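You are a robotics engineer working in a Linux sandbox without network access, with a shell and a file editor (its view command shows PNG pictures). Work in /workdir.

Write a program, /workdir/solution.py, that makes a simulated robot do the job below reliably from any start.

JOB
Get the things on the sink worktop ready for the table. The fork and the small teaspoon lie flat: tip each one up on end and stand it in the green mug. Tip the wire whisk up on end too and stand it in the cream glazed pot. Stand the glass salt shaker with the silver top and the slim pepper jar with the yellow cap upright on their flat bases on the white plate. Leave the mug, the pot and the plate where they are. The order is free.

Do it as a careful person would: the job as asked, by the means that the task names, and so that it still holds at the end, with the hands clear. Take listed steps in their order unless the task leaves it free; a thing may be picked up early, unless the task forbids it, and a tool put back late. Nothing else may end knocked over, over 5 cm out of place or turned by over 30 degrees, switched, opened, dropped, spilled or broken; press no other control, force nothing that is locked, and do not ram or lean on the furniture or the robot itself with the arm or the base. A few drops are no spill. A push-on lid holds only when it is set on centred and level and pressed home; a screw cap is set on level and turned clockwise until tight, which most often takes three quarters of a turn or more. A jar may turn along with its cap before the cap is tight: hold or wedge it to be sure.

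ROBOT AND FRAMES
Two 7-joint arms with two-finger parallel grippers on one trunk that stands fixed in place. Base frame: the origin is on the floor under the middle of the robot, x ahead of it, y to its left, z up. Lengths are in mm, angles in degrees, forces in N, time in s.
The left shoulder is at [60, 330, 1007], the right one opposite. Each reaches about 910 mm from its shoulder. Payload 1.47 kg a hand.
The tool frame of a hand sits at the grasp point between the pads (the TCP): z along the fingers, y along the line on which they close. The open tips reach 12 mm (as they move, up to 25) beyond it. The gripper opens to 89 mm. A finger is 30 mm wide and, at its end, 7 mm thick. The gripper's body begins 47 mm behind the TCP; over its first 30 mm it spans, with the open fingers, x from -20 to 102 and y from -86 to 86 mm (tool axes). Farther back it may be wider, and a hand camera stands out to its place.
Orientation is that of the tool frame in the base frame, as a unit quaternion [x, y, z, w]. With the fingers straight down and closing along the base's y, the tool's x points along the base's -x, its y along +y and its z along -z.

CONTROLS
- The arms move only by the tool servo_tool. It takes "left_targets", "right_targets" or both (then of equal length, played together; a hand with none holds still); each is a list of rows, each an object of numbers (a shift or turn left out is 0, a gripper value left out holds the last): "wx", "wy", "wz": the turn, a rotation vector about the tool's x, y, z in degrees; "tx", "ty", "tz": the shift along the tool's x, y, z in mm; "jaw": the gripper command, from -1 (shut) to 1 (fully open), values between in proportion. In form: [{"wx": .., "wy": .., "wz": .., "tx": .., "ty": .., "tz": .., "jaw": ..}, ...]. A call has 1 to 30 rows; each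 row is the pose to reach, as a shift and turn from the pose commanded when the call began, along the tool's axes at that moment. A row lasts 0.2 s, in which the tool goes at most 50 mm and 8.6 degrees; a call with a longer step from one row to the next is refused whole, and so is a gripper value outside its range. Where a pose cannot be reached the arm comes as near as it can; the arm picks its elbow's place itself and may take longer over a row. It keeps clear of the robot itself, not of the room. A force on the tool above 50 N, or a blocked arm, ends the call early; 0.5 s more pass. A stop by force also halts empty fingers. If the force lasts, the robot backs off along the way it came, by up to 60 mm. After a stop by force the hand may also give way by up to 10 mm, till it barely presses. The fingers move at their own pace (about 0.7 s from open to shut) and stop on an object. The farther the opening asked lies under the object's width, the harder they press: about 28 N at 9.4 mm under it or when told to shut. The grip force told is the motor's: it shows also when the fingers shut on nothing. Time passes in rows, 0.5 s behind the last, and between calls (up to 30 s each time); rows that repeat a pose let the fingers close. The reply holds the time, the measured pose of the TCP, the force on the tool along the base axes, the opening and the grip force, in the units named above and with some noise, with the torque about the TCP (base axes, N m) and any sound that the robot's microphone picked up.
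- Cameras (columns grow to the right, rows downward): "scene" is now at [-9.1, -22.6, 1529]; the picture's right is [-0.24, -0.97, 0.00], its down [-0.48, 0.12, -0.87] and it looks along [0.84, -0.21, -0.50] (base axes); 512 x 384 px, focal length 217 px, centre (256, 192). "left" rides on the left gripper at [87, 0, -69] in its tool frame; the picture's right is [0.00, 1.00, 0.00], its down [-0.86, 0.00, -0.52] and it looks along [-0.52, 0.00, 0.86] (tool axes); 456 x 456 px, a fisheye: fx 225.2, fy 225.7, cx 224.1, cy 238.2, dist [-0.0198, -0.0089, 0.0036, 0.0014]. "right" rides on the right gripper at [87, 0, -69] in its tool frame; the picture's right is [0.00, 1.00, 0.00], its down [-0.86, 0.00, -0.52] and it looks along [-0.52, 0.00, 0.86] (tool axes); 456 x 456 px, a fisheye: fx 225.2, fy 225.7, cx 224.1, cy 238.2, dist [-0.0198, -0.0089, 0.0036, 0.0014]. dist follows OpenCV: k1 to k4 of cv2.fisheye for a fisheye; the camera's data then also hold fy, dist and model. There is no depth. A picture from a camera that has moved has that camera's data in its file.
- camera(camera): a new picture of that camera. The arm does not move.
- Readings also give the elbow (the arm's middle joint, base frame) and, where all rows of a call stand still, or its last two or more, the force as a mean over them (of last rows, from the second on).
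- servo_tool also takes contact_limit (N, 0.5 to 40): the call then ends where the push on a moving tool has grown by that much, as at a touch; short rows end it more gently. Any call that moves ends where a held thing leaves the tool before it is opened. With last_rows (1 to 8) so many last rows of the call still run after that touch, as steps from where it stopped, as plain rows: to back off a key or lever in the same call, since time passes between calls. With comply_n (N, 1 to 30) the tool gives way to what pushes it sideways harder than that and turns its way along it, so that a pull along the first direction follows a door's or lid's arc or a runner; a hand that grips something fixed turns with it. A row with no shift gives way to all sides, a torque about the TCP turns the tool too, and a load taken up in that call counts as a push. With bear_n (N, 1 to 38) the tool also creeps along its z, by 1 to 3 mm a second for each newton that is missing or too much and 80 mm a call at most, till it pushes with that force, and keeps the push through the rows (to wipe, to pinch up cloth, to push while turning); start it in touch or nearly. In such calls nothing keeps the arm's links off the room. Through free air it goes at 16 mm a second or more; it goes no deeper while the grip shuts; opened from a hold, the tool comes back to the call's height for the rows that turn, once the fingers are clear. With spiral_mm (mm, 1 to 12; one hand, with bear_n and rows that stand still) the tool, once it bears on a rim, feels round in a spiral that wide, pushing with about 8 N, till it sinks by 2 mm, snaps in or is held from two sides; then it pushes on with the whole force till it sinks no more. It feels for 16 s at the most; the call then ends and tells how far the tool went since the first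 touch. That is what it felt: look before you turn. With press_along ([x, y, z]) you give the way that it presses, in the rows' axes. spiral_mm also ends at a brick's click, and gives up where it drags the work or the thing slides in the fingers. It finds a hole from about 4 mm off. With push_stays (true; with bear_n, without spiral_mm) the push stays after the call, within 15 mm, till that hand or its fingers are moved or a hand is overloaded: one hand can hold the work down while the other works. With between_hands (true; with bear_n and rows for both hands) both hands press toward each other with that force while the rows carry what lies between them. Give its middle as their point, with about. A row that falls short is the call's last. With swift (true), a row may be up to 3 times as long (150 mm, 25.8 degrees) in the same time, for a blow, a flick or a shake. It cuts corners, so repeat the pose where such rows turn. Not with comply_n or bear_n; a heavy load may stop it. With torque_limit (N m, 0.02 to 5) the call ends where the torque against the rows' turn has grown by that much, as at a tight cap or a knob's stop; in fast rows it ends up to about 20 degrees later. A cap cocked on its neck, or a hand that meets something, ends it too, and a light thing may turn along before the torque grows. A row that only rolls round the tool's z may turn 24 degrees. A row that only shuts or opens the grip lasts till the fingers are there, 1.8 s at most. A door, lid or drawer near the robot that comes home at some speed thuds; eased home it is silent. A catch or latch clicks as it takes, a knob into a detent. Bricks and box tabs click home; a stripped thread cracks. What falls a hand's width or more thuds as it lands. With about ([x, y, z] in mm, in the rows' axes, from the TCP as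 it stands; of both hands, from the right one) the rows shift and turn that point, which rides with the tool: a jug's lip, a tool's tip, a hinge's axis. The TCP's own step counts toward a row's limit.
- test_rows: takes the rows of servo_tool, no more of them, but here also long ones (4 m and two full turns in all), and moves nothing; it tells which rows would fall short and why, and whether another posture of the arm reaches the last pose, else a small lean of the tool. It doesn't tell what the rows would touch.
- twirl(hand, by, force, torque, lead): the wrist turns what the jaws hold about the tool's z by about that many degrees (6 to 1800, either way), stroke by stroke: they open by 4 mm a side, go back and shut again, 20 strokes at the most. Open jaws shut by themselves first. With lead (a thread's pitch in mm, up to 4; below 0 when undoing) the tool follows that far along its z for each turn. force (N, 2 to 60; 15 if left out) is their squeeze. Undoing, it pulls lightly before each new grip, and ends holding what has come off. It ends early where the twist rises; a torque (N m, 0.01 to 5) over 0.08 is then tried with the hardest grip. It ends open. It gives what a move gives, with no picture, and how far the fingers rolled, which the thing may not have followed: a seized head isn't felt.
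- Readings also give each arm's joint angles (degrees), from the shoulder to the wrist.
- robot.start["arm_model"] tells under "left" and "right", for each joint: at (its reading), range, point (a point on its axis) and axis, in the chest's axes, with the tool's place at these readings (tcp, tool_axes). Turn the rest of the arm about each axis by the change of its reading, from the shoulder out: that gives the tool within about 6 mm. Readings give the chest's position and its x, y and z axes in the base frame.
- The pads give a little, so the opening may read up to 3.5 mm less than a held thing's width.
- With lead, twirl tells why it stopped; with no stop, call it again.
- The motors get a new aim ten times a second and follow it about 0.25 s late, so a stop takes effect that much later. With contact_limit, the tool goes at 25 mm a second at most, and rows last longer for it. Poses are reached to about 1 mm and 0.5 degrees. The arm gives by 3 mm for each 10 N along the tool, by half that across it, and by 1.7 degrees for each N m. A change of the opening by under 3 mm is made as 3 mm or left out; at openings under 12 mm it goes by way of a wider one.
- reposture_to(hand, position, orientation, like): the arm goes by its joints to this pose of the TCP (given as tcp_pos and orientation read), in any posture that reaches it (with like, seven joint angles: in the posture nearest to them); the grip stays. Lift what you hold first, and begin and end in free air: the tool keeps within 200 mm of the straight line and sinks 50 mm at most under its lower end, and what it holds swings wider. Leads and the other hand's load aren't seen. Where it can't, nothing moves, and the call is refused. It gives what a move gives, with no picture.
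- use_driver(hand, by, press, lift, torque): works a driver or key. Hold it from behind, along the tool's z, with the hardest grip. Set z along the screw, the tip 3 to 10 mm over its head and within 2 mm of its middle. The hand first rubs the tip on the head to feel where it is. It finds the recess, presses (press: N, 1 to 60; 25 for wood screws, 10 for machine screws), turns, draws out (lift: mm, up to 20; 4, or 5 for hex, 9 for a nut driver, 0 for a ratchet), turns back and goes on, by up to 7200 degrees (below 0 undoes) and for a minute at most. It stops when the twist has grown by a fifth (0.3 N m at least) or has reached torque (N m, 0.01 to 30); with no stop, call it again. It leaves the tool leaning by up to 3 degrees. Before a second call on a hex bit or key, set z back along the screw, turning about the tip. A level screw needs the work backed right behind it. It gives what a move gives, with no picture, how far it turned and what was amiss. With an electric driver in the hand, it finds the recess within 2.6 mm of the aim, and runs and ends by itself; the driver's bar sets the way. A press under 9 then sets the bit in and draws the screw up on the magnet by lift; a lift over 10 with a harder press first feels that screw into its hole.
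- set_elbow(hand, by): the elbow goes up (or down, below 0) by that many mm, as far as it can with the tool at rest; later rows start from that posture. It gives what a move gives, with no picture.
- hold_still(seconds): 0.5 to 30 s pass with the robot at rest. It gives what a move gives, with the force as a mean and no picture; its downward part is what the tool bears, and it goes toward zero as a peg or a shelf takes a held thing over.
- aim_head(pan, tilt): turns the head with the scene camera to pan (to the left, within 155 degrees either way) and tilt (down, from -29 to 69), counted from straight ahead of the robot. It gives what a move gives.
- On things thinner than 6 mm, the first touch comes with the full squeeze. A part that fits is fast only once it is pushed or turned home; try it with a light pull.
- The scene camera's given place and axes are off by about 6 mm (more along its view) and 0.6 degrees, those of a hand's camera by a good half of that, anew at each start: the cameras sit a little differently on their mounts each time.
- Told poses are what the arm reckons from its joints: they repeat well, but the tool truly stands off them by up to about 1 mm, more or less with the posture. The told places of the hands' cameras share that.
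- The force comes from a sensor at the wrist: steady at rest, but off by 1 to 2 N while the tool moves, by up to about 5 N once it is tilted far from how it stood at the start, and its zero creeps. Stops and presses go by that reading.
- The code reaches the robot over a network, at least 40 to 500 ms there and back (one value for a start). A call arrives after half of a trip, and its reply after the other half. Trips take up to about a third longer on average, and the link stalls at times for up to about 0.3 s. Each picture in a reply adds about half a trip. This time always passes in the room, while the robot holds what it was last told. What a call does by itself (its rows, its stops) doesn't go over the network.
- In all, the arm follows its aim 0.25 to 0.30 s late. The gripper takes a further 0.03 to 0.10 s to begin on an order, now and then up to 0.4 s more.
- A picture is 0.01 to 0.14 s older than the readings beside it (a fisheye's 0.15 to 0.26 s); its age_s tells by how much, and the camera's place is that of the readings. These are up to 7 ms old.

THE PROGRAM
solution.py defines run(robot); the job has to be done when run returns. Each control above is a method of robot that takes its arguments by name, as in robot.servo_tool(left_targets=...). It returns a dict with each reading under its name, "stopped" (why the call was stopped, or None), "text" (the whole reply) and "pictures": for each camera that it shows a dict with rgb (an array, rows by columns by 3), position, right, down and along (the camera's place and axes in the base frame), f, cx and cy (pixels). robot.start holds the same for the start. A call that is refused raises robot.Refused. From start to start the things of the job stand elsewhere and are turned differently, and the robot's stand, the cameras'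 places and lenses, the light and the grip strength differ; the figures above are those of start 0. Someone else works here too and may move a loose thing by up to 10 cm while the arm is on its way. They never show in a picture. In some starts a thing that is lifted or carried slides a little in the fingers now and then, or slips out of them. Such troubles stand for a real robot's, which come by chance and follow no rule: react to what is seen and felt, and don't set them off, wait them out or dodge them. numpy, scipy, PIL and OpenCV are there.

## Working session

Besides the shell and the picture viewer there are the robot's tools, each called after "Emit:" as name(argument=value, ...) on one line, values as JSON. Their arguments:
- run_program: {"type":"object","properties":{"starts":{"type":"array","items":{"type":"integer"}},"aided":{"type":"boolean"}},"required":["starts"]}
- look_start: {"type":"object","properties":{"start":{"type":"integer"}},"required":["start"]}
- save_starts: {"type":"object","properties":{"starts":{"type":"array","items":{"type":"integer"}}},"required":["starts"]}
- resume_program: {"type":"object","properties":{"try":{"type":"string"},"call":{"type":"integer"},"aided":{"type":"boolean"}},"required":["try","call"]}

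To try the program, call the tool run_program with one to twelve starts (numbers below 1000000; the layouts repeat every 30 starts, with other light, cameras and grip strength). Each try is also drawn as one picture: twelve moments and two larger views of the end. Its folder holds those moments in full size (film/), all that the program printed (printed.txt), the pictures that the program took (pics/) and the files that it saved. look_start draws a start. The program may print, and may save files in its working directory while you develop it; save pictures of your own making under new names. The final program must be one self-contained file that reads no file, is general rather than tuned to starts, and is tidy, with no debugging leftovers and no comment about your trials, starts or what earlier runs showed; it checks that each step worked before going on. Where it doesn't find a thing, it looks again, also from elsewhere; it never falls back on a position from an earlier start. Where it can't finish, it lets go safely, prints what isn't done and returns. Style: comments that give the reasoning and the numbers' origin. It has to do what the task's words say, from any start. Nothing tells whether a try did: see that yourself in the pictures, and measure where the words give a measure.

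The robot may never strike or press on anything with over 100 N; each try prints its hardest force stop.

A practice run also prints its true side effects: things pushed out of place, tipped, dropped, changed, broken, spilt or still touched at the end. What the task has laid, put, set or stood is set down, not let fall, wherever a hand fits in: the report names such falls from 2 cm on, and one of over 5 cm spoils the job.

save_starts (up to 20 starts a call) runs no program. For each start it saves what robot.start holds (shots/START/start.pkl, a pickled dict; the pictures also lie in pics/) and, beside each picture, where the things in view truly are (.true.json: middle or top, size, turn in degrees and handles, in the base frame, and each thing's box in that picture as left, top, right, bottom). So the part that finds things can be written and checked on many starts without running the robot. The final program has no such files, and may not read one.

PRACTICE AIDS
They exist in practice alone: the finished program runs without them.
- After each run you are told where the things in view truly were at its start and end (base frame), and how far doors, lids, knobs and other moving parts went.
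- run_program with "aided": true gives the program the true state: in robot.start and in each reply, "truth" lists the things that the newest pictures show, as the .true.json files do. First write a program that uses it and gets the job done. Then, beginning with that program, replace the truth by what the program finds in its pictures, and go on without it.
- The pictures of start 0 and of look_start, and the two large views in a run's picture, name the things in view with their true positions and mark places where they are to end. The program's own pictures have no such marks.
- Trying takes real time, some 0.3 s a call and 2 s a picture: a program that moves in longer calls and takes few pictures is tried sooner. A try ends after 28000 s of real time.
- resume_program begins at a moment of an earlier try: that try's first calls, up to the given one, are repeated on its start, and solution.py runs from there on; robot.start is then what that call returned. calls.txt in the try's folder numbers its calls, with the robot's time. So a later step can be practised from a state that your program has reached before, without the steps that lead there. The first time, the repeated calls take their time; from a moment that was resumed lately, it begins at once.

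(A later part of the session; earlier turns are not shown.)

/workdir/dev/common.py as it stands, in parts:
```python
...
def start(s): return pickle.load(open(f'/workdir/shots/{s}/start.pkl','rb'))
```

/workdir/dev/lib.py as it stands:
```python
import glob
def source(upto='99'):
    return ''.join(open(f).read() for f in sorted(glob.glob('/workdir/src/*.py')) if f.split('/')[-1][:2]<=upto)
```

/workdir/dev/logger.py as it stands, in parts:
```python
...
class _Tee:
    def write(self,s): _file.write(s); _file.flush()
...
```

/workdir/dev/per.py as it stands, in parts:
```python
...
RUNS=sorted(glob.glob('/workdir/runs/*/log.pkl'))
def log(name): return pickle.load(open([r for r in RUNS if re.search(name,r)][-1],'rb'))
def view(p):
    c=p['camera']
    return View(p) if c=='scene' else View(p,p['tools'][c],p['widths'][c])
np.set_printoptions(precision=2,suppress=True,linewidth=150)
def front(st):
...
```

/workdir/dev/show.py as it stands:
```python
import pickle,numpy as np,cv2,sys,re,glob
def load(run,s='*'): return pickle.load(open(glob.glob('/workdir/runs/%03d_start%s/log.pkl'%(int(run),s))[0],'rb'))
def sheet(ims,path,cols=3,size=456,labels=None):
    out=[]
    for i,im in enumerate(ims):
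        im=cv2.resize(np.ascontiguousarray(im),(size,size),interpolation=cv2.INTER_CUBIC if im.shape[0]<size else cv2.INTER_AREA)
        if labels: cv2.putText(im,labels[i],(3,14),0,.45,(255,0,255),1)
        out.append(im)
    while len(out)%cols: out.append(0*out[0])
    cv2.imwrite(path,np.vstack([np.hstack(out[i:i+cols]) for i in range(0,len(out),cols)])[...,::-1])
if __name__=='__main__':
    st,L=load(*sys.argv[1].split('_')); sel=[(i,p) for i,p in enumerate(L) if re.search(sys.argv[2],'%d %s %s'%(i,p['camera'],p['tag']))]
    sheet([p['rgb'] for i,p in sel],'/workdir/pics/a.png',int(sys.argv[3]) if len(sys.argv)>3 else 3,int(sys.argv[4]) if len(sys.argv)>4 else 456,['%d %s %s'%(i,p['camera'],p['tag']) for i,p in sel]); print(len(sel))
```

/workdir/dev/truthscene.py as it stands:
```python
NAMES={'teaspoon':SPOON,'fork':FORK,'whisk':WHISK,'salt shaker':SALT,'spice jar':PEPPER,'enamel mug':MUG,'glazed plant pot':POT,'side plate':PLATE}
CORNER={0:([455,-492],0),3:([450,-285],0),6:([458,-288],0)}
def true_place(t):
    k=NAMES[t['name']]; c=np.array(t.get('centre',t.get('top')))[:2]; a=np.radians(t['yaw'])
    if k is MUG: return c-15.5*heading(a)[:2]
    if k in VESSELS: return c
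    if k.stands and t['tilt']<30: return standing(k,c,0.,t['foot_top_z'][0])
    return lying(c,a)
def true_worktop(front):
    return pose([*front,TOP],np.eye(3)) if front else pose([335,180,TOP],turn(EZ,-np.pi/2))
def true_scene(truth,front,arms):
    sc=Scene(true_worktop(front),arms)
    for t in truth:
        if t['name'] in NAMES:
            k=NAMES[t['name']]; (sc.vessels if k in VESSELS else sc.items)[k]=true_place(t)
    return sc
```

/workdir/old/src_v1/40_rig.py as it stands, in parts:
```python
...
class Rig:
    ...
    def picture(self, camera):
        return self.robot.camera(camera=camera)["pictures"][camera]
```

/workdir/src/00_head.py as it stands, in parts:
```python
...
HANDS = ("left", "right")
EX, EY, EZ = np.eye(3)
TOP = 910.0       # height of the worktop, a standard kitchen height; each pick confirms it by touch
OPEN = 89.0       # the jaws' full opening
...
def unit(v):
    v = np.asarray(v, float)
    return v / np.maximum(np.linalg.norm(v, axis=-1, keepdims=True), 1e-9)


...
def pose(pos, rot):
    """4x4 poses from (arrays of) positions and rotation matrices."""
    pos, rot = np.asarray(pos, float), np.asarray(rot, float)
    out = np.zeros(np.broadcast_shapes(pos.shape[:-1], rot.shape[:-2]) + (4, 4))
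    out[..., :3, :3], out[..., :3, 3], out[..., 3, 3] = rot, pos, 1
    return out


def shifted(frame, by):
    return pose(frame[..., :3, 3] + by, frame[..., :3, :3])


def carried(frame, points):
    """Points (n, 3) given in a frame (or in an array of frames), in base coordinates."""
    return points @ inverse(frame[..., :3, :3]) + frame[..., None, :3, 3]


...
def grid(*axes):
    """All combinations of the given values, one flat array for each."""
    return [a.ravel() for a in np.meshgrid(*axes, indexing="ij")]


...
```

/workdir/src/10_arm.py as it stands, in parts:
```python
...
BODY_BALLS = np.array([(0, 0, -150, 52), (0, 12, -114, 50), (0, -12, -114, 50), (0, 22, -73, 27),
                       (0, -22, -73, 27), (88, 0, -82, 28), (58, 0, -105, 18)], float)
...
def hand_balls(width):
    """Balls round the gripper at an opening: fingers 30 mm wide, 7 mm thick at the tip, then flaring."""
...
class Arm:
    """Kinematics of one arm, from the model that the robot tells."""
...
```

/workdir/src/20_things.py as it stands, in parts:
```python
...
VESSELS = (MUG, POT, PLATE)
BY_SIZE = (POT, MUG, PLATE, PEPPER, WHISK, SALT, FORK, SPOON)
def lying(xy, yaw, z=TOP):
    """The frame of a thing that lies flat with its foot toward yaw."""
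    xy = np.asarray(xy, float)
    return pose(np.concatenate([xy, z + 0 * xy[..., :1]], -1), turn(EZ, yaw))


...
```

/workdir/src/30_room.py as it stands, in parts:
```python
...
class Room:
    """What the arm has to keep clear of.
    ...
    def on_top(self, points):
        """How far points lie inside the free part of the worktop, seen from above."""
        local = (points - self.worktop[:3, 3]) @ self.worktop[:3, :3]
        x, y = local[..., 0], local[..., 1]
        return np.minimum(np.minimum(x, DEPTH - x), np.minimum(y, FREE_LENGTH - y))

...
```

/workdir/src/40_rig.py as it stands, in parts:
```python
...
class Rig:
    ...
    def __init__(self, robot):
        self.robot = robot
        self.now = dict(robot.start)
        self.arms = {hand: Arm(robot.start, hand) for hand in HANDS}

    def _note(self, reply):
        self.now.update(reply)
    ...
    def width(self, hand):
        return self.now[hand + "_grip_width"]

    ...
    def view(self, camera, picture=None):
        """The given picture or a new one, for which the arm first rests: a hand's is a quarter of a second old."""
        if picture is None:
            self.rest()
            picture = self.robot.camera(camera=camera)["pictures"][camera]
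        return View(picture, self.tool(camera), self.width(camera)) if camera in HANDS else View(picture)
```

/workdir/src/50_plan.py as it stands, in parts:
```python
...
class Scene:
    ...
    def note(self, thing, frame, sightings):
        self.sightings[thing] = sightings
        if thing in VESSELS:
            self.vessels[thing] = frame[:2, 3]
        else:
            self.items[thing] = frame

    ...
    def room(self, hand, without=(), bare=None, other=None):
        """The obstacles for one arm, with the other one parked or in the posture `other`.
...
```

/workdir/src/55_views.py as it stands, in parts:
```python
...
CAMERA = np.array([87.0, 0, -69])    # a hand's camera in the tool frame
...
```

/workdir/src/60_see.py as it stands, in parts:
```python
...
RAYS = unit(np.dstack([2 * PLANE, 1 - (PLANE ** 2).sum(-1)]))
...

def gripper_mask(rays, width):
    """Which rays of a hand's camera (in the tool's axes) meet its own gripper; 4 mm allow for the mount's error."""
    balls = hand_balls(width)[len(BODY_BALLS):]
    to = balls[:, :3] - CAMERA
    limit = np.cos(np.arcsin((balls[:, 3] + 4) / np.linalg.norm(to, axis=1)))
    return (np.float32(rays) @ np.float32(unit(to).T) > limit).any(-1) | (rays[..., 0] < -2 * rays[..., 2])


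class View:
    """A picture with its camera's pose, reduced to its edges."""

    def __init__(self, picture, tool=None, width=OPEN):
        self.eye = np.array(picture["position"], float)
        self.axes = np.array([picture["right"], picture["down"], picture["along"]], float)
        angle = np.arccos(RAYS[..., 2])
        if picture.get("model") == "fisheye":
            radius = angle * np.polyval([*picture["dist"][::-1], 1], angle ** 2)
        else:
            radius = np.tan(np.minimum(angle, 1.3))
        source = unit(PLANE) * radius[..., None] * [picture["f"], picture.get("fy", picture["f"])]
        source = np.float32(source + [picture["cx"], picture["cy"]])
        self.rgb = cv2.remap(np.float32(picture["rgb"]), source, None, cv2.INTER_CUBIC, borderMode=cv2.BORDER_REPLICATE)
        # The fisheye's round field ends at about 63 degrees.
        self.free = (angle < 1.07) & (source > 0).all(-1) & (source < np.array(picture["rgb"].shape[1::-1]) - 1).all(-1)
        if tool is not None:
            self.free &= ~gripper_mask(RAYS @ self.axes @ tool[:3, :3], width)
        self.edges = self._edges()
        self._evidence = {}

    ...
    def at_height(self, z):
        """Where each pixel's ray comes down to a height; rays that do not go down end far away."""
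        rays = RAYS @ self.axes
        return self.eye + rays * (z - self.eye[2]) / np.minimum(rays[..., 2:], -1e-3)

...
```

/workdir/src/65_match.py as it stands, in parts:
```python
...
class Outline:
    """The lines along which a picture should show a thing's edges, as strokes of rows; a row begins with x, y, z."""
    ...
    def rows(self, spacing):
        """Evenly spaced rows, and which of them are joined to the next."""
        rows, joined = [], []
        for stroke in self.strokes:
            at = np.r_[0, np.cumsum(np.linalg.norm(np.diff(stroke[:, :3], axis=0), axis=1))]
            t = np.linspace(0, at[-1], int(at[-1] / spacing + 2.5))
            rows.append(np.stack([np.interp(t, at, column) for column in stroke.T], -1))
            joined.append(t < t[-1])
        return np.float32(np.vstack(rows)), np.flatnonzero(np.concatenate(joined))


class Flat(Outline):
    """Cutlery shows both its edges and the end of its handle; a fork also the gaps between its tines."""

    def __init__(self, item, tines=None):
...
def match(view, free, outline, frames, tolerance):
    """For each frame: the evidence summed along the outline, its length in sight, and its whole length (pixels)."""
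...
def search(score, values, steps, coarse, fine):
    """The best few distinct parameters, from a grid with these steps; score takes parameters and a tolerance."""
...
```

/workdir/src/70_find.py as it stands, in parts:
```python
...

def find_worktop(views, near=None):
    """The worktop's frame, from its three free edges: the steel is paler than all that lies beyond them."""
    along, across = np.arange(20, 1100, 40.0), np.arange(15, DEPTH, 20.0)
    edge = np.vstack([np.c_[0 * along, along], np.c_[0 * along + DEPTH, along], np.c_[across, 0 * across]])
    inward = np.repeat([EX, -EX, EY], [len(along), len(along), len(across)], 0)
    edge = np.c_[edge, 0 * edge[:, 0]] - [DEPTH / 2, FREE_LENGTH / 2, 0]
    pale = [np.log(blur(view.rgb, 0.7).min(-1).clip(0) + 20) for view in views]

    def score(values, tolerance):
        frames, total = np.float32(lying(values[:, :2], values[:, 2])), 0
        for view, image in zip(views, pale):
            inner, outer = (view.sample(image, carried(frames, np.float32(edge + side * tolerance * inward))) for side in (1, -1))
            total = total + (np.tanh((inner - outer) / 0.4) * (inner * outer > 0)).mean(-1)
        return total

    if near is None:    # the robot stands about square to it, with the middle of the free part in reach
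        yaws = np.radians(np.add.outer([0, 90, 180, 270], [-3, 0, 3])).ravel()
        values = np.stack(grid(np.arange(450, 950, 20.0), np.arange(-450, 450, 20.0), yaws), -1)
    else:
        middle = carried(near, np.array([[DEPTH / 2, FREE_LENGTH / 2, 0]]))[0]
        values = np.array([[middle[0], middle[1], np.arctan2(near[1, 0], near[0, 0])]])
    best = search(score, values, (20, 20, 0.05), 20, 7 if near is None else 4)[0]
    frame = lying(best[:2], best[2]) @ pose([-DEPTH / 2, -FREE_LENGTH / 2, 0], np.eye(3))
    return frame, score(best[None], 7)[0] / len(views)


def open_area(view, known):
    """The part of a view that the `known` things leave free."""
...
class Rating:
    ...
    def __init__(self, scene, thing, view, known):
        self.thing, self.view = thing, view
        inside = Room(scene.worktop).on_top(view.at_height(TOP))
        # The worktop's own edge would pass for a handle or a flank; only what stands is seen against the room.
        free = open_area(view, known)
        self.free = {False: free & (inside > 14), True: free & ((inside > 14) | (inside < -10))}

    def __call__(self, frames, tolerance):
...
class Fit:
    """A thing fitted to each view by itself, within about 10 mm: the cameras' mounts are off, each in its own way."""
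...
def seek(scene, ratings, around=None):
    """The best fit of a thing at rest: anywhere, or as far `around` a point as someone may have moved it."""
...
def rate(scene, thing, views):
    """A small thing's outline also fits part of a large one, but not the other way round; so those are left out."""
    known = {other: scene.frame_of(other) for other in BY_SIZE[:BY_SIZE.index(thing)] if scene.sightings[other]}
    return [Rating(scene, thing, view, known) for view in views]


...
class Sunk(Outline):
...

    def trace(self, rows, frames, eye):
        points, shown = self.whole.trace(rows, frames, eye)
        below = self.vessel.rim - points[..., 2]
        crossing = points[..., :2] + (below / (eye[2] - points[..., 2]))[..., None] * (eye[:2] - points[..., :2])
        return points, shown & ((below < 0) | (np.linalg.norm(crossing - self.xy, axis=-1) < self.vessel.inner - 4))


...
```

View /workdir/pics/a.png

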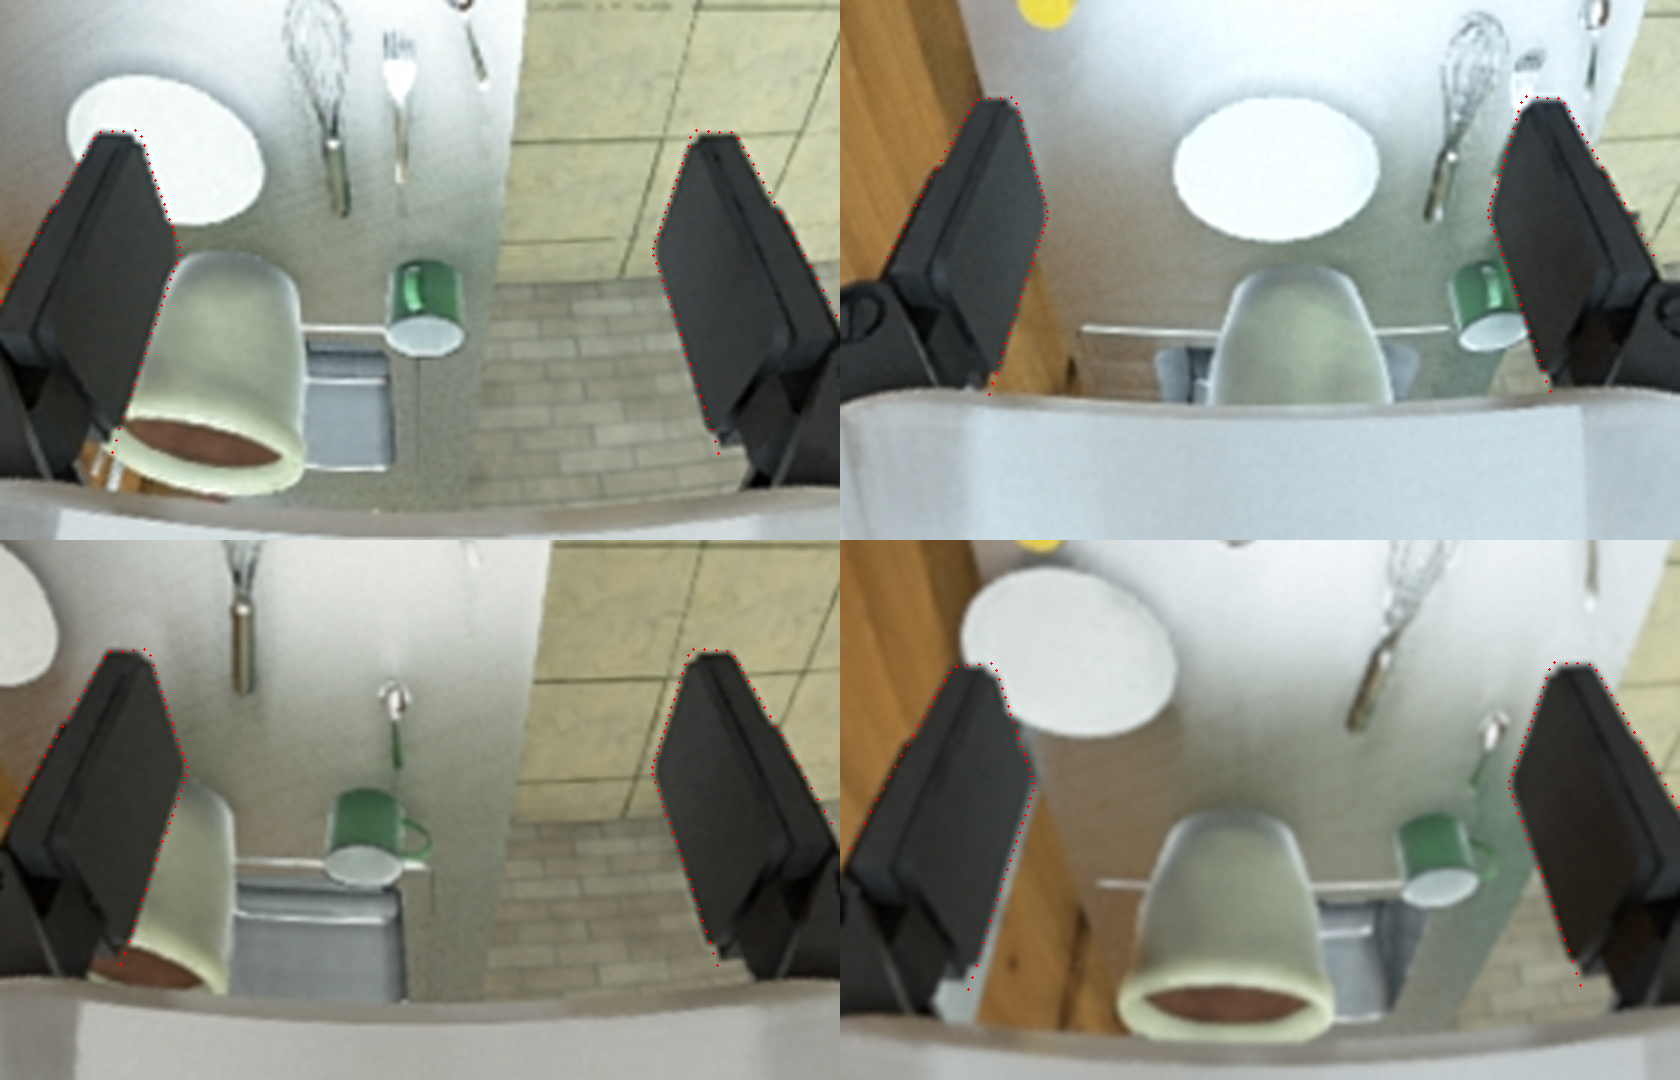

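```bash
cd /workdir/dev; cat > c_fing2.py <<'E'
from per import *
O=pickle.load(open('obs.pkl','rb'))
class F(Outline):
    def trace(s,rows,frames,eye): return carried(frames,rows),np.ones((len(frames),len(rows)),bool)
P=np.array([(15.7,53,-25),(15.7,51.5,10),(15.7,44.5,10.5),(-14.3,44,10.7),(-12,44,-27)],float); m=F([P,P*[1,-1,1]],np.zeros(3),60)
G=np.stack(grid(*[np.arange(-14,15,2.)]*3),-1)
A=[];B=[];dist=[];nm=[]
for r,obs in O.items():
    st,L=pickle.load(open(r,'rb'))
    for h in HANDS:
        tool=pose(st[h+'_tcp_pos'],Rotation.from_quat(st[h+'_orientation']).as_matrix()); v=View(st['pictures'][h])
        def sc(x,t): e,_,w=match(v,v.free,m,shifted(tool,-x@tool[:3,:3].T),t); return e/w
        x=search(sc,G,(2,2,2),1.5,0.6)[0]; e1=[]
        for o in obs:
            if o['hand']==h and o['q']>.13:
                d=np.r_[o['true'][:2],o['z']]-o['eye']; Pm=np.c_[np.eye(2),-d[:2]/d[2]]
                e=(o['true']-o['fit'])[:2]; A.append(np.linalg.norm(e)); B.append(np.linalg.norm(e-Pm@o['tool'][:3,:3]@x)); dist.append(np.linalg.norm(d)); nm.append(o['thing'])
A,B,dist,nm=map(np.array,(A,B,dist,nm))
for lo,hi in((0,220),(220,320),(320,420),(420,700)):
    k=(dist>lo)&(dist<hi); print(lo,hi,k.sum(),np.percentile(A[k],[50,90,99]),np.percentile(B[k],[50,90,99]))
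for n in set(nm): k=(nm==n)&(dist<350); print(n,np.percentile(A[k],[50,90,99]),np.percentile(B[k],[50,90,99]))
E
python3 c_fing2.py
```

```text
0 220 143 [3.42 6.31 9.18] [2.12 4.29 8.4 ]
220 320 561 [ 4.04  8.12 13.49] [2.64 5.66 9.16]
320 420 353 [ 4.12  8.89 18.12] [ 3.05  6.64 11.67]
420 700 339 [ 5.04 12.47 23.41] [ 3.43  9.91 15.66]
pepper jar [ 4.   11.86 17.91] [ 2.14  4.97 11.72]
whisk [ 4.63  8.12 11.98] [ 3.69  7.03 10.45]
fork [ 4.71  9.1  13.1 ] [2.99 6.37 8.19]
salt shaker [3.2  6.36 9.32] [2.04 3.85 7.73]
teaspoon [ 3.5   7.17 10.21] [2.2  5.07 7.91]
plate [3.21 7.57 9.42] [2.28 4.29 6.65]
pot [ 3.7   7.32 17.18] [ 3.1   5.61 17.32]
mug [ 4.11  7.54 12.49] [3.05 5.22 7.23]
```

```bash
cd /workdir; rm -rf old/src_v2; cp -r src old/src_v2; cd src; python3 - <<'E'
def sub(f,a,b,n=1):
    s=open(f).read(); assert s.count(a)==n,(f,a,s.count(a)); open(f,'w').write(s.replace(a,b))
sub('60_see.py','''def gripper_mask(rays, width):
    """Which rays of a hand's camera (in the tool's axes) meet its own gripper; 4 mm allow for the mount's error."""
    balls = hand_balls(width)[len(BODY_BALLS):]
    to = balls[:, :3] - CAMERA
    limit = np.cos(np.arcsin((balls[:, 3] + 4) / np.linalg.norm(to, axis=1)))
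    return (np.float32(rays) @ np.float32(unit(to).T) > limit).any(-1) | (rays[..., 0] < -2 * rays[..., 2])


class View:
    """A picture with its camera's pose, reduced to its edges."""

    def __init__(self, picture, tool=None, width=OPEN):
        self.eye = np.array(picture["position"], float)
''','''def gripper_mask(rays, camera, width):
    """Which rays of a hand's camera meet its fingers or pass behind the front edge of its body, in the tool frame."""
    balls = hand_balls(width)[len(BODY_BALLS):]
    to = balls[:, :3] - camera
    limit = np.cos(np.arcsin((balls[:, 3] + 3) / np.linalg.norm(to, axis=1)))
    behind = rays @ np.cross(EY, [31, 0, -46] - camera) < 0
    return (np.float32(rays) @ np.float32(unit(to).T) > limit).any(-1) | behind


class View:
    """A picture with its camera's pose, reduced to its edges. A hand's camera sits at `mount` in the tool frame."""

    def __init__(self, picture, tool=None, mount=CAMERA, width=OPEN):
        self.eye = np.array(picture["position"], float) if tool is None else carried(tool, mount[None])[0]
''')
sub('60_see.py','gripper_mask(RAYS @ self.axes @ tool[:3, :3], width)','gripper_mask(RAYS @ self.axes @ tool[:3, :3], mount, width)')
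sub('65_match.py','''        return np.float32(np.vstack(rows)), np.flatnonzero(np.concatenate(joined))
''','''        return np.float32(np.vstack(rows)), np.flatnonzero(np.concatenate(joined))

    def trace(self, rows, frames, eye):
        """Where the rows lie for each frame, and which of them show from the eye."""
        return carried(frames, rows), np.ones((len(frames), len(rows)), bool)
''')
sub('65_match.py','''
    def trace(self, rows, frames, eye):
        return carried(frames, rows), np.ones((len(frames), len(rows)), bool)
''','')
sub('70_find.py','''def find_worktop(views, near=None):''','''# The edge of a wide open finger against the room, in the tool frame, as the hand's own camera sees it.
FINGER = np.array([(15.7, 53, -25), (15.7, 51.5, 10), (15.7, 44.5, 10.5), (-14.3, 44, 10.7), (-12, 44, -27)])


def find_mount(picture, tool):
    """Where a hand's camera really sits, which may be 10 mm off its told place. The open fingers show it to 1 mm."""
    view, fingers = View(picture), Outline([FINGER, FINGER * [1, -1, 1]], np.zeros(3), 60)

    def score(offsets, tolerance):
        evidence, _, whole = match(view, view.free, fingers, shifted(tool, -offsets @ tool[:3, :3].T), tolerance)
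        return evidence / whole

    best = search(score, np.stack(grid(*[np.arange(-14, 15, 2.0)] * 3), -1), (2, 2, 2), 1.5, 0.6)[:1]
    told = (np.array(picture["position"]) - tool[:3, 3]) @ tool[:3, :3]
    return told + best[0] * (score(best, 0.6)[0] > 0.25)     # a true fit has about 0.4


def find_worktop(views, near=None):''')
sub('40_rig.py','''        self.arms = {hand: Arm(robot.start, hand) for hand in HANDS}
''','''        self.arms = {hand: Arm(robot.start, hand) for hand in HANDS}
        self.mounts = {hand: find_mount(robot.start["pictures"][hand], self.tool(hand)) for hand in HANDS}
''')
sub('40_rig.py','''        return View(picture, self.tool(camera), self.width(camera)) if camera in HANDS else View(picture)
''','''        if camera not in HANDS:
            return View(picture)
        return View(picture, self.tool(camera), self.mounts[camera], self.width(camera))
''')
sub('../dev/per.py','''def log(name): return pickle.load(open([r for r in RUNS if re.search(name,r)][-1],'rb'))
def view(p):
    c=p['camera']
    return View(p) if c=='scene' else View(p,p['tools'][c],p['widths'][c])
''','''def tool0(st,h): return pose(st[h+'_tcp_pos'],Rotation.from_quat(st[h+'_orientation']).as_matrix())
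def log(name):
    st,L=pickle.load(open([r for r in RUNS if re.search(name,r)][-1],'rb'))
    st['mounts']=m={h:find_mount(st['pictures'][h],tool0(st,h)) for h in HANDS}
    for p in L: p['mount']=m.get(p['camera'])
    return st,L
def start_views(st): return [View(p) if c=='scene' else View(p,tool0(st,c),st['mounts'][c]) for c,p in st['pictures'].items()]
def view(p):
    c=p['camera']
    return View(p) if c=='scene' else View(p,p['tools'][c],p['mount'],p['widths'][c])
''')
E
cd ../dev; cat > t_mask.py <<'E'
from per import *
f=lambda w:np.r_[w[:2,3],np.degrees(np.arctan2(w[1,0],w[0,0]))].round(1)
st,L=log(sys.argv[1])
print([ (np.array(p['position'])-p['tools'][p['camera']][:3,3])@p['tools'][p['camera']][:3,:3] for p in L[:3]],st['mounts'])
w0=find_worktop(start_views(st))[0]; sv=[view(p) for p in L[:4]]; w=find_worktop(sv,w0)[0]
print(f(w0),f(w),[f(find_worktop([v],w)[0]) for v in sv])
ims=[]
for i in map(int,sys.argv[2:]):
    v=view(L[i]); ins=Room(w).on_top(v.at_height(TOP)); im=np.clip(v.rgb,0,255).astype('u1').copy()
    im[np.abs(ins)<.7]=(255,0,0); im[~v.free]=im[~v.free]//2+np.uint8([0,0,100]); ims.append(im)
sheet(ims,'/workdir/pics/a.png',3,600)
E
python3 t_mask.py 020_start308 0 1 10 11 41 48
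```

```text
[array([ 88.97,   0.81, -67.7 ]), array([ 89.09,  -0.59, -68.06]), array([ 88.71,  -1.05, -68.03])] {'left': array([ 86.  ,   2.64, -75.7 ]), 'right': array([ 84.05,   1.5 , -68.71])}
[360.5 186.4 -90.1] [358.5 187.  -89.7] [array([364.3, 185.3, -90.8]), array([366.4, 194.9, -90.6]), array([357.7, 186.7, -89.7]), array([361.2, 184.2, -90.2])]
```

View /workdir/pics/a.png

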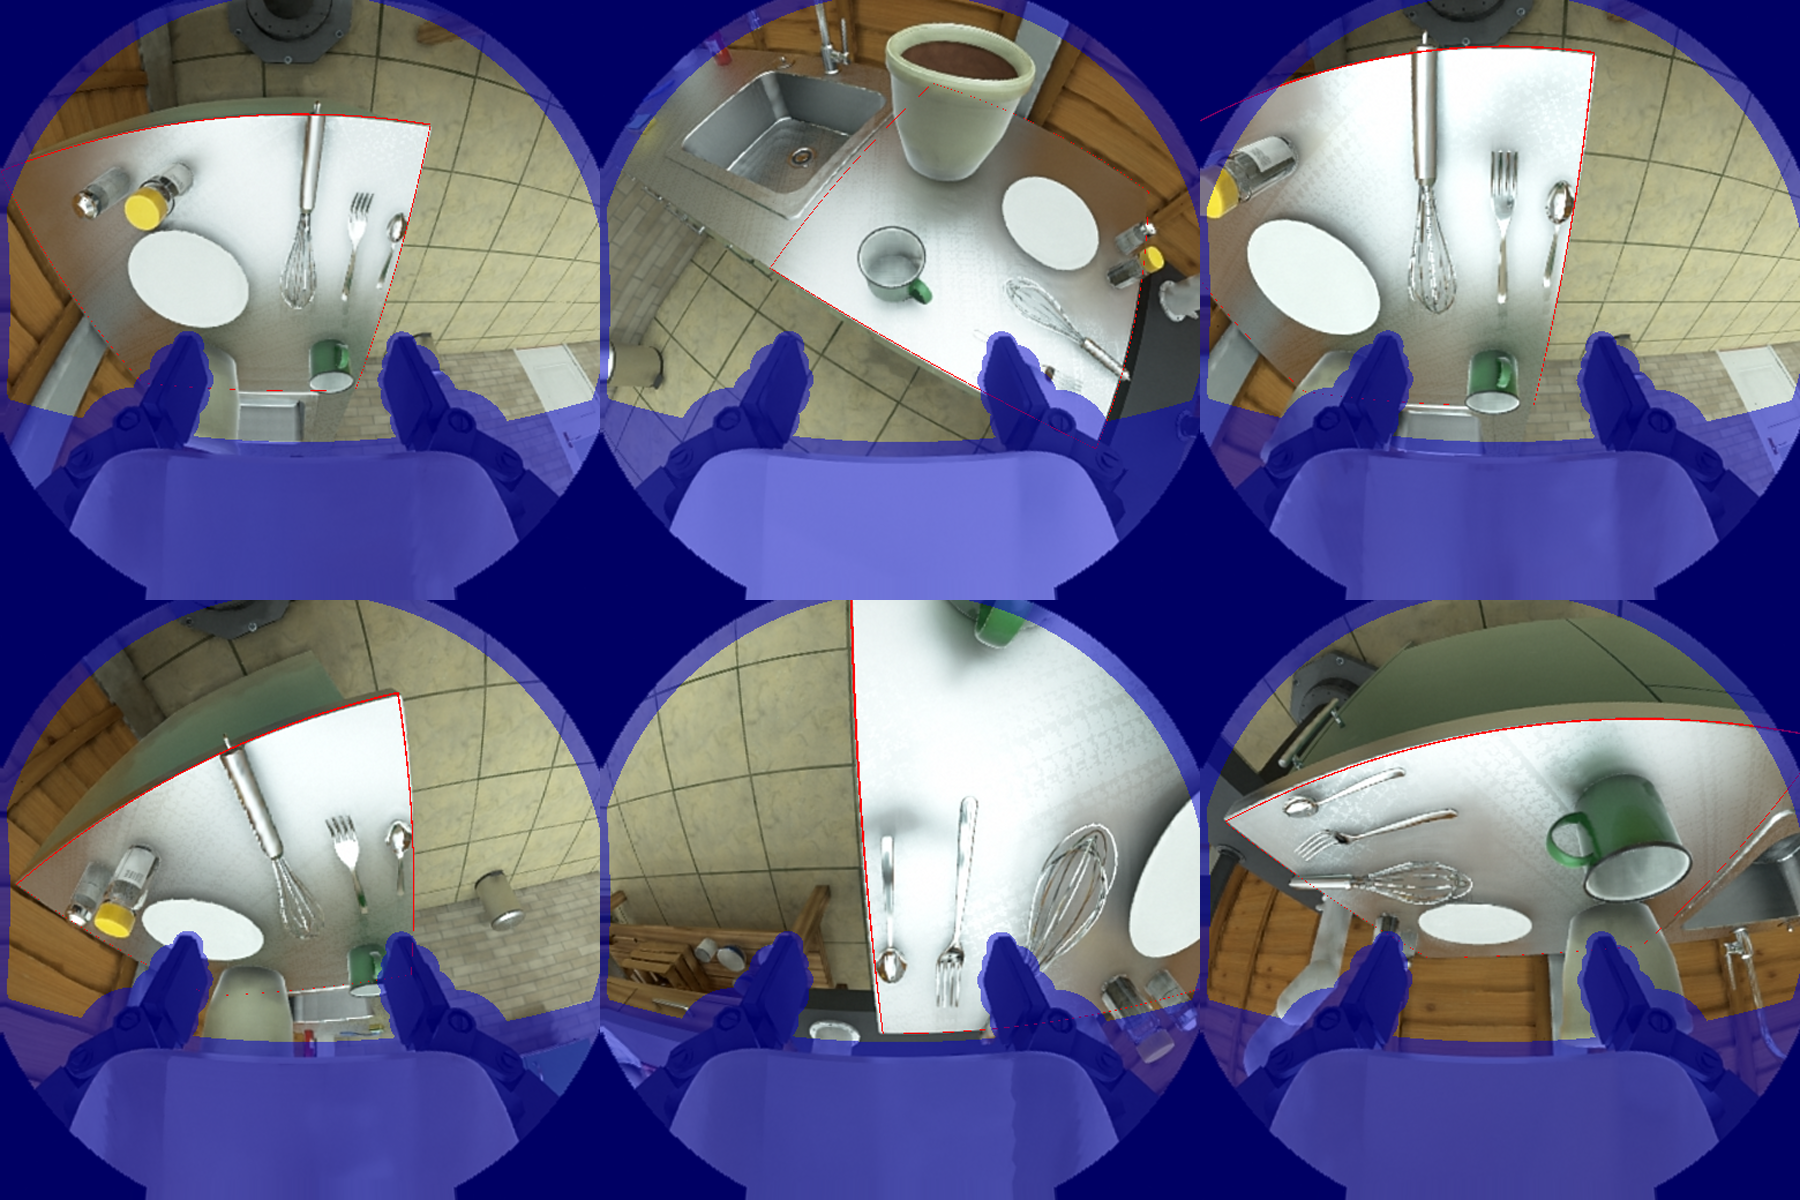

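```bash
cd /workdir/dev; cat > t_x.py <<'E'
from per import *
st,L=log('020_start308')
for p in L[:14]+L[60:68]:
    T=p['tools'][p['camera']]; A=np.array([p['right'],p['down'],p['along']])@T[:3,:3]
    print(p['camera'],p['position'],T[:3,3],(np.array(p['position'])-T[:3,3])@T[:3,:3],np.degrees(A[2]),np.degrees(A[0]),p.get('age_s'))
E
python3 t_x.py
```

```text
left [ 332.2   34.6 1218.5] [ 434.1   34.4 1172.5] [ 88.97   0.81 -67.7 ] [-29.67  -0.    49.01] [ 0.05 57.3   0.02] 0.199
left [ 710.8  218.4 1287.3] [ 704.8  227.3 1175.7] [ 89.09  -0.59 -68.06] [-29.65  -0.04  49.03] [ 0.07 57.3   0.09] 0.191
left [ 710.8  -91.8 1287.1] [ 704.7  -83.2 1175.8] [ 88.71  -1.05 -68.03] [-29.62   0.04  49.05] [ 0.12 57.29  0.03] 0.177
left [ 551.8  -66.6 1287.3] [ 553.6  -56.8 1175.7] [ 88.44   0.11 -68.79] [-29.58  -0.07  49.07] [ 0.01 57.3   0.09] 0.19
left [ 741.2   -7.8 1267.5] [ 745.1  -15.9 1155.8] [ 88.92  -0.65 -68.19] [-29.64  -0.04  49.04] [ 0.1  57.3   0.11] 0.173
left [ 754.9  164.  1166.1] [ 739.8  189.2 1058.3] [ 88.51  -0.53 -68.19] [-29.61   0.01  49.05] [ 0.06 57.3   0.03] 0.182
left [ 619.9  -13.7 1156.1] [ 621.7   -3.1 1044.7] [ 88.51  -0.17 -68.49] [-29.55   0.02  49.09] [ 0.04 57.29  0.  ] 0.188
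left [ 514.4  -48.5 1158.8] [ 523.   -42.1 1047.5] [ 88.64   0.39 -68.15] [-29.62   0.01  49.04] [ 0.07 57.3   0.03] 0.192
left [ 571.9  170.  1201.7] [ 577.5  179.4 1090.3] [ 88.57   0.28 -68.44] [-29.56  -0.13  49.08] [ 0.02 57.3   0.16] 0.192
left [ 324.2 -168.8 1130.9] [ 419.8 -204.3 1084.8] [ 89.07   0.62 -67.76] [-29.69   0.04  49.  ] [ 0.14 57.29  0.04] 0.203
left [ 392.8  110.1 1150.1] [ 494.6  109.  1104.2] [ 88.9    0.83 -67.58] [-29.67   0.06  49.02] [ 0.19 57.3   0.05] 0.202
left [ 301.7  131.1 1113.1] [ 403.4   93.3 1085.6] [ 89.14   0.63 -67.69] [-29.66   0.09  49.02] [ 0.19 57.3   0.01] 0.192
left [ 440.6 -245.1 1172.4] [ 442.5 -234.7 1060.8] [ 88.76  -0.02 -68.47] [-29.58   0.03  49.07] [-0.02 57.3  -0.04] 0.174
left [ 273.5 -262.7 1071.9] [ 358.7 -335.2 1063.2] [ 89.28   0.89 -67.97] [-29.62  -0.01  49.05] [ 0.04 57.29  0.04] 0.185
left [ 649.6  111.8 1077.6] [ 560.1  111.1 1009.6] [ 89.36  -1.06 -68.18] [-29.64   0.13  49.04] [ 0.16 57.3  -0.06] 0.182
left [ 651.2  208.3 1149.9] [ 572.4  142.  1104.5] [ 89.86  -0.42 -67.76] [-29.62   0.08  49.05] [ 0.09 57.3  -0.03] 0.189
left [ 689.6  248.9 1093.3] [ 745.1  151.3 1085.1] [ 89.63   0.52 -68.12] [-29.74   0.02  48.98] [ 0.06 57.3   0.01] 0.173
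left [ 738.3  175.4 1165.9] [ 722.9  200.7 1058.1] [ 88.64  -0.62 -68.12] [-29.64   0.09  49.04] [ 0.11 57.3  -0.03] 0.185
left [ 733.5   54.7 1165.8] [ 709.9   33.9 1058.1] [ 89.77  -0.42 -67.3 ] [-29.63   0.01  49.04] [ 0.07 57.29  0.03] 0.174
left [ 661.8  121.6 1077.3] [ 572.4  120.8 1009.4] [ 89.4   -0.71 -67.9 ] [-29.65   0.09  49.03] [ 0.11 57.3  -0.03] 0.185
left [ 664.   121.2 1002.7] [574.5 120.3 934.7] [ 89.5   -0.94 -68.  ] [-29.63   0.08  49.05] [ 0.11 57.3  -0.02] 0.185
left [ 767.5  113.1 1239.9] [ 808.3   89.6 1139.2] [ 88.3   -0.37 -67.53] [-29.57   0.01  49.08] [ 0.   57.3  -0.01] 0.191
```

```bash
cd /workdir/dev; cat > c_fing3.py <<'E'
from per import *
O=pickle.load(open('obs.pkl','rb'))
A=[];B=[];dist=[]
for r,obs in O.items():
    st,L=log(r)
    for o in obs:
        h=o['hand']; T0=tool0(st,h); told=(np.array(st['pictures'][h]['position'])-T0[:3,3])@T0[:3,:3]
        if o['q']>.13:
            d=np.r_[o['true'][:2],o['z']]-o['eye']; Pm=np.c_[np.eye(2),-d[:2]/d[2]]; e=(o['true']-o['fit'])[:2]
            A.append(np.linalg.norm(e-Pm@o['tool'][:3,:3]@(st['mounts'][h]-told))); B.append(np.linalg.norm(e-Pm@(carried(o['tool'],st['mounts'][h][None])[0]-o['eye']))); dist.append(np.linalg.norm(d))
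A,B,dist=map(np.array,(A,B,dist))
for lo,hi in((0,220),(220,320),(320,420),(420,700)):
    k=(dist>lo)&(dist<hi); print(lo,hi,k.sum(),'told+offset',np.percentile(A[k],[50,90]),'tool',np.percentile(B[k],[50,90]))
E
python3 c_fing3.py; grep -n "lowered" ../runs/020_*/full.txt | awk '{print $1,$3,$4,$5,$6,$7,$8,$9,$10}' | sed 's/..\/runs\/020_start//;s/\/full.txt//' | paste - - - | column -t | cut -c1-200 | head -30
```

```text
0 220 143 told+offset [2.12 4.29] tool [1.38 3.71]
220 320 561 told+offset [2.64 5.66] tool [2.37 5.16]
320 420 353 told+offset [3.05 6.64] tool [2.66 6.44]
420 700 339 told+offset [3.43 9.91] tool [3.39 9.36]bash: column: command not found
```

```bash
cd /workdir/src; python3 - <<'E'
def sub(f,a,b,n=1):
    s=open(f).read(); assert s.count(a)==n,(f,a,s.count(a)); open(f,'w').write(s.replace(a,b))
sub('70_find.py','''        inside = Room(scene.worktop).on_top(view.at_height(TOP))
        # The worktop's own edge would pass for a handle or a flank; only what stands is seen against the room.
        free = open_area(view, known)
        self.free = {False: free & (inside > 14), True: free & ((inside > 14) | (inside < -10))}
''','''        ground = view.at_height(TOP)
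        # The worktop's own edge would pass for a handle or a flank. It is known to 3 mm and two thirds of a degree.
        inside = Room(scene.worktop).on_top(ground) / (3 + 0.012 * np.linalg.norm(ground - view.eye, axis=-1).clip(0, 900))
        free = open_area(view, known)
        self.free = {False: free & (inside > 1), True: free & (np.abs(inside) > 1)}     # by whether the thing stands
''')
E
cd ../dev; cat > t_far.py <<'E'
from per import *
import json
from multiprocessing import Pool
class S(Scene):
    def __init__(s,w): s.worktop=w; s.vessels={}; s.items={}; s.sightings=dict.fromkeys(BY_SIZE,0); s.placed=set()
def job(r):
    st,L=log(r); vs=start_views(st); w=find_worktop([view(p) for p in L[:4]],find_worktop(vs)[0])[0]; out=r[14:-8]
    sc=S(w)
    for t in st['truth']:
        k=NAMES.get(t['name'])
        if k in VESSELS: sc.note(k,lying(true_place(t),0.),2)
    for c,v in zip(st['pictures'],vs):
        out+=' |'+c[0]
        for k in VESSELS:
            if k not in sc.vessels: continue
            rt=rate(sc,k,[v]); x=sc.vessels[k]; f=seek(sc,rt,x+[40,30]); s=Fit(sc,rt,x+[40,30])
            out+=' %s %.2f/%.2f %3d'%(k.name[:2],f.quality,s.quality,np.linalg.norm(f.values-x))
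    return out
print('\n'.join(Pool(2).map(job,[r for r in RUNS if re.search('/0(19|20)_',r)],1)))
E
time python3 t_far.py
```

```text
019_start103 |s mu 0.08/-0.10  19 po 0.29/-0.19  13 pl 0.34/-0.09   9 |r mu 0.15/-0.04   9 po 0.05/0.01   6 pl 0.46/-0.12   2 |l mu 0.25/-0.17  11 po 0.13/-0.10   6 pl 0.35/-0.06   5
019_start116 |s mu 0.16/-0.05  11 po 0.25/-0.16   6 pl 0.28/-0.10   6 |r mu 0.18/-0.15   7 po 0.09/-0.06   6 pl 0.34/-0.14   4 |l mu 0.21/-0.12   5 po 0.03/-0.03  25 pl 0.40/-0.09   3
019_start96 |s mu 0.18/-0.11   7 po 0.15/-0.20   4 pl 0.29/-0.08   7 |r mu 0.25/-0.17   7 po 0.05/-0.01   2 pl 0.40/-0.09   5 |l mu 0.21/-0.13   2 po 0.09/-0.03   6 pl 0.39/-0.09   4
019_start97 |s mu 0.09/-0.11  13 po 0.13/-0.12  44 pl 0.29/-0.10  17 |r mu 0.06/-0.00  14 po 0.10/-0.04   8 pl 0.45/-0.21   4 |l mu 0.23/-0.14  10 po 0.06/-0.02   9 pl 0.34/-0.11   3
020_start300 |s mu 0.20/-0.14  12 po -0.12/-0.24  14 pl 0.21/-0.04   9 |r mu 0.17/-0.05   6 po 0.09/-0.05   3 pl 0.31/-0.10   6 |l mu 0.17/-0.21   3 po 0.24/-0.09   5 pl 0.00/-0.03 137
020_start301 |s mu 0.02/-0.09  90 po 0.22/-0.09  33 pl 0.30/-0.11  16 |r mu 0.20/-0.14   4 po 0.15/-0.09   8 pl 0.40/-0.18   0 |l mu 0.26/-0.18   5 po 0.12/-0.06   4 pl 0.31/-0.12   3
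020_start302 |s mu 0.19/-0.12  11 po 0.20/-0.15   5 pl 0.31/-0.12   7 |r mu 0.12/-0.03  12 po 0.21/-0.07   7 pl 0.37/-0.22   4 |l mu 0.28/-0.16   4 po 0.16/-0.08   4 pl 0.46/-0.14   2
020_start303 |s mu 0.10/-0.10  10 po -0.11/-0.22  10 pl 0.27/-0.07  12 |r mu 0.27/-0.16   7 po 0.03/0.02   6 pl 0.38/-0.17   5 |l mu 0.18/-0.09   5 po 0.22/-0.14   2 pl 0.36/-0.15   1
020_start304 |s mu 0.07/-0.10   3 po 0.11/-0.07  41 pl 0.30/-0.06   8 |r mu 0.21/-0.07  11 po 0.20/-0.16   7 pl 0.37/-0.20   5 |l mu 0.27/-0.15   6 po 0.10/-0.03   7 pl 0.37/-0.11   3
020_start305 |s mu 0.11/-0.05  23 po -0.04/-0.17  16 pl 0.27/-0.10  12 |r mu 0.24/-0.16   3 po 0.23/-0.10  11 pl 0.49/-0.21   5 |l mu 0.26/-0.18  10 po 0.06/-0.03   6 pl 0.36/-0.08   4
020_start306 |s mu 0.14/-0.09  12 po -0.10/-0.15  29 pl 0.28/-0.07  15 |r mu 0.26/-0.17  11 po 0.03/0.00   5 pl 0.37/-0.07  11 |l mu 0.27/-0.14   1 po 0.12/-0.02   2 pl 0.37/-0.15   1
020_start307 |s mu 0.14/-0.09  12 po 0.11/-0.06  19 pl 0.29/-0.09  12 |r mu 0.10/-0.03   7 po 0.21/-0.12   4 pl 0.44/-0.21   3 |l mu 0.19/-0.14   3 po 0.10/-0.04   4 pl 0.39/-0.12   1
020_start308 |s mu 0.19/-0.09   3 po 0.06/-0.17   3 pl 0.29/-0.11   3 |r mu 0.21/-0.05  10 po 0.27/-0.13   7 pl 0.45/-0.22   4 |l mu 0.32/-0.11   5 po 0.04/-0.02   5 pl 0.33/-0.13   4
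020_start309 |s mu 0.15/-0.12   5 po -0.03/-0.19   6 pl 0.33/-0.11   8 |r mu 0.17/-0.04   8 po 0.26/-0.09   7 pl 0.29/-0.14   2 |l mu 0.31/-0.12   5 po 0.09/-0.03   8 pl 0.39/-0.08   4
020_start310 |s mu -0.03/-0.06 172 po 0.00/-0.18   6 pl 0.31/-0.11   3 |r mu 0.02/0.00   1 po 0.05/-0.04   2 pl 0.41/-0.16   1 |l mu 0.17/-0.17   6 po 0.05/-0.02   9 pl 0.23/-0.07  11
020_start311 |s mu 0.12/-0.11  15 po 0.09/-0.20  11 pl 0.34/-0.14   5 |r mu 0.21/-0.12  16 po 0.22/-0.14  11 pl 0.44/-0.22   4 |l mu 0.20/-0.18   5 po 0.03/-0.04  26 pl 0.41/-0.13   2
real	0m26.674s
user	0m49.853s
sys	0m1.876s
```

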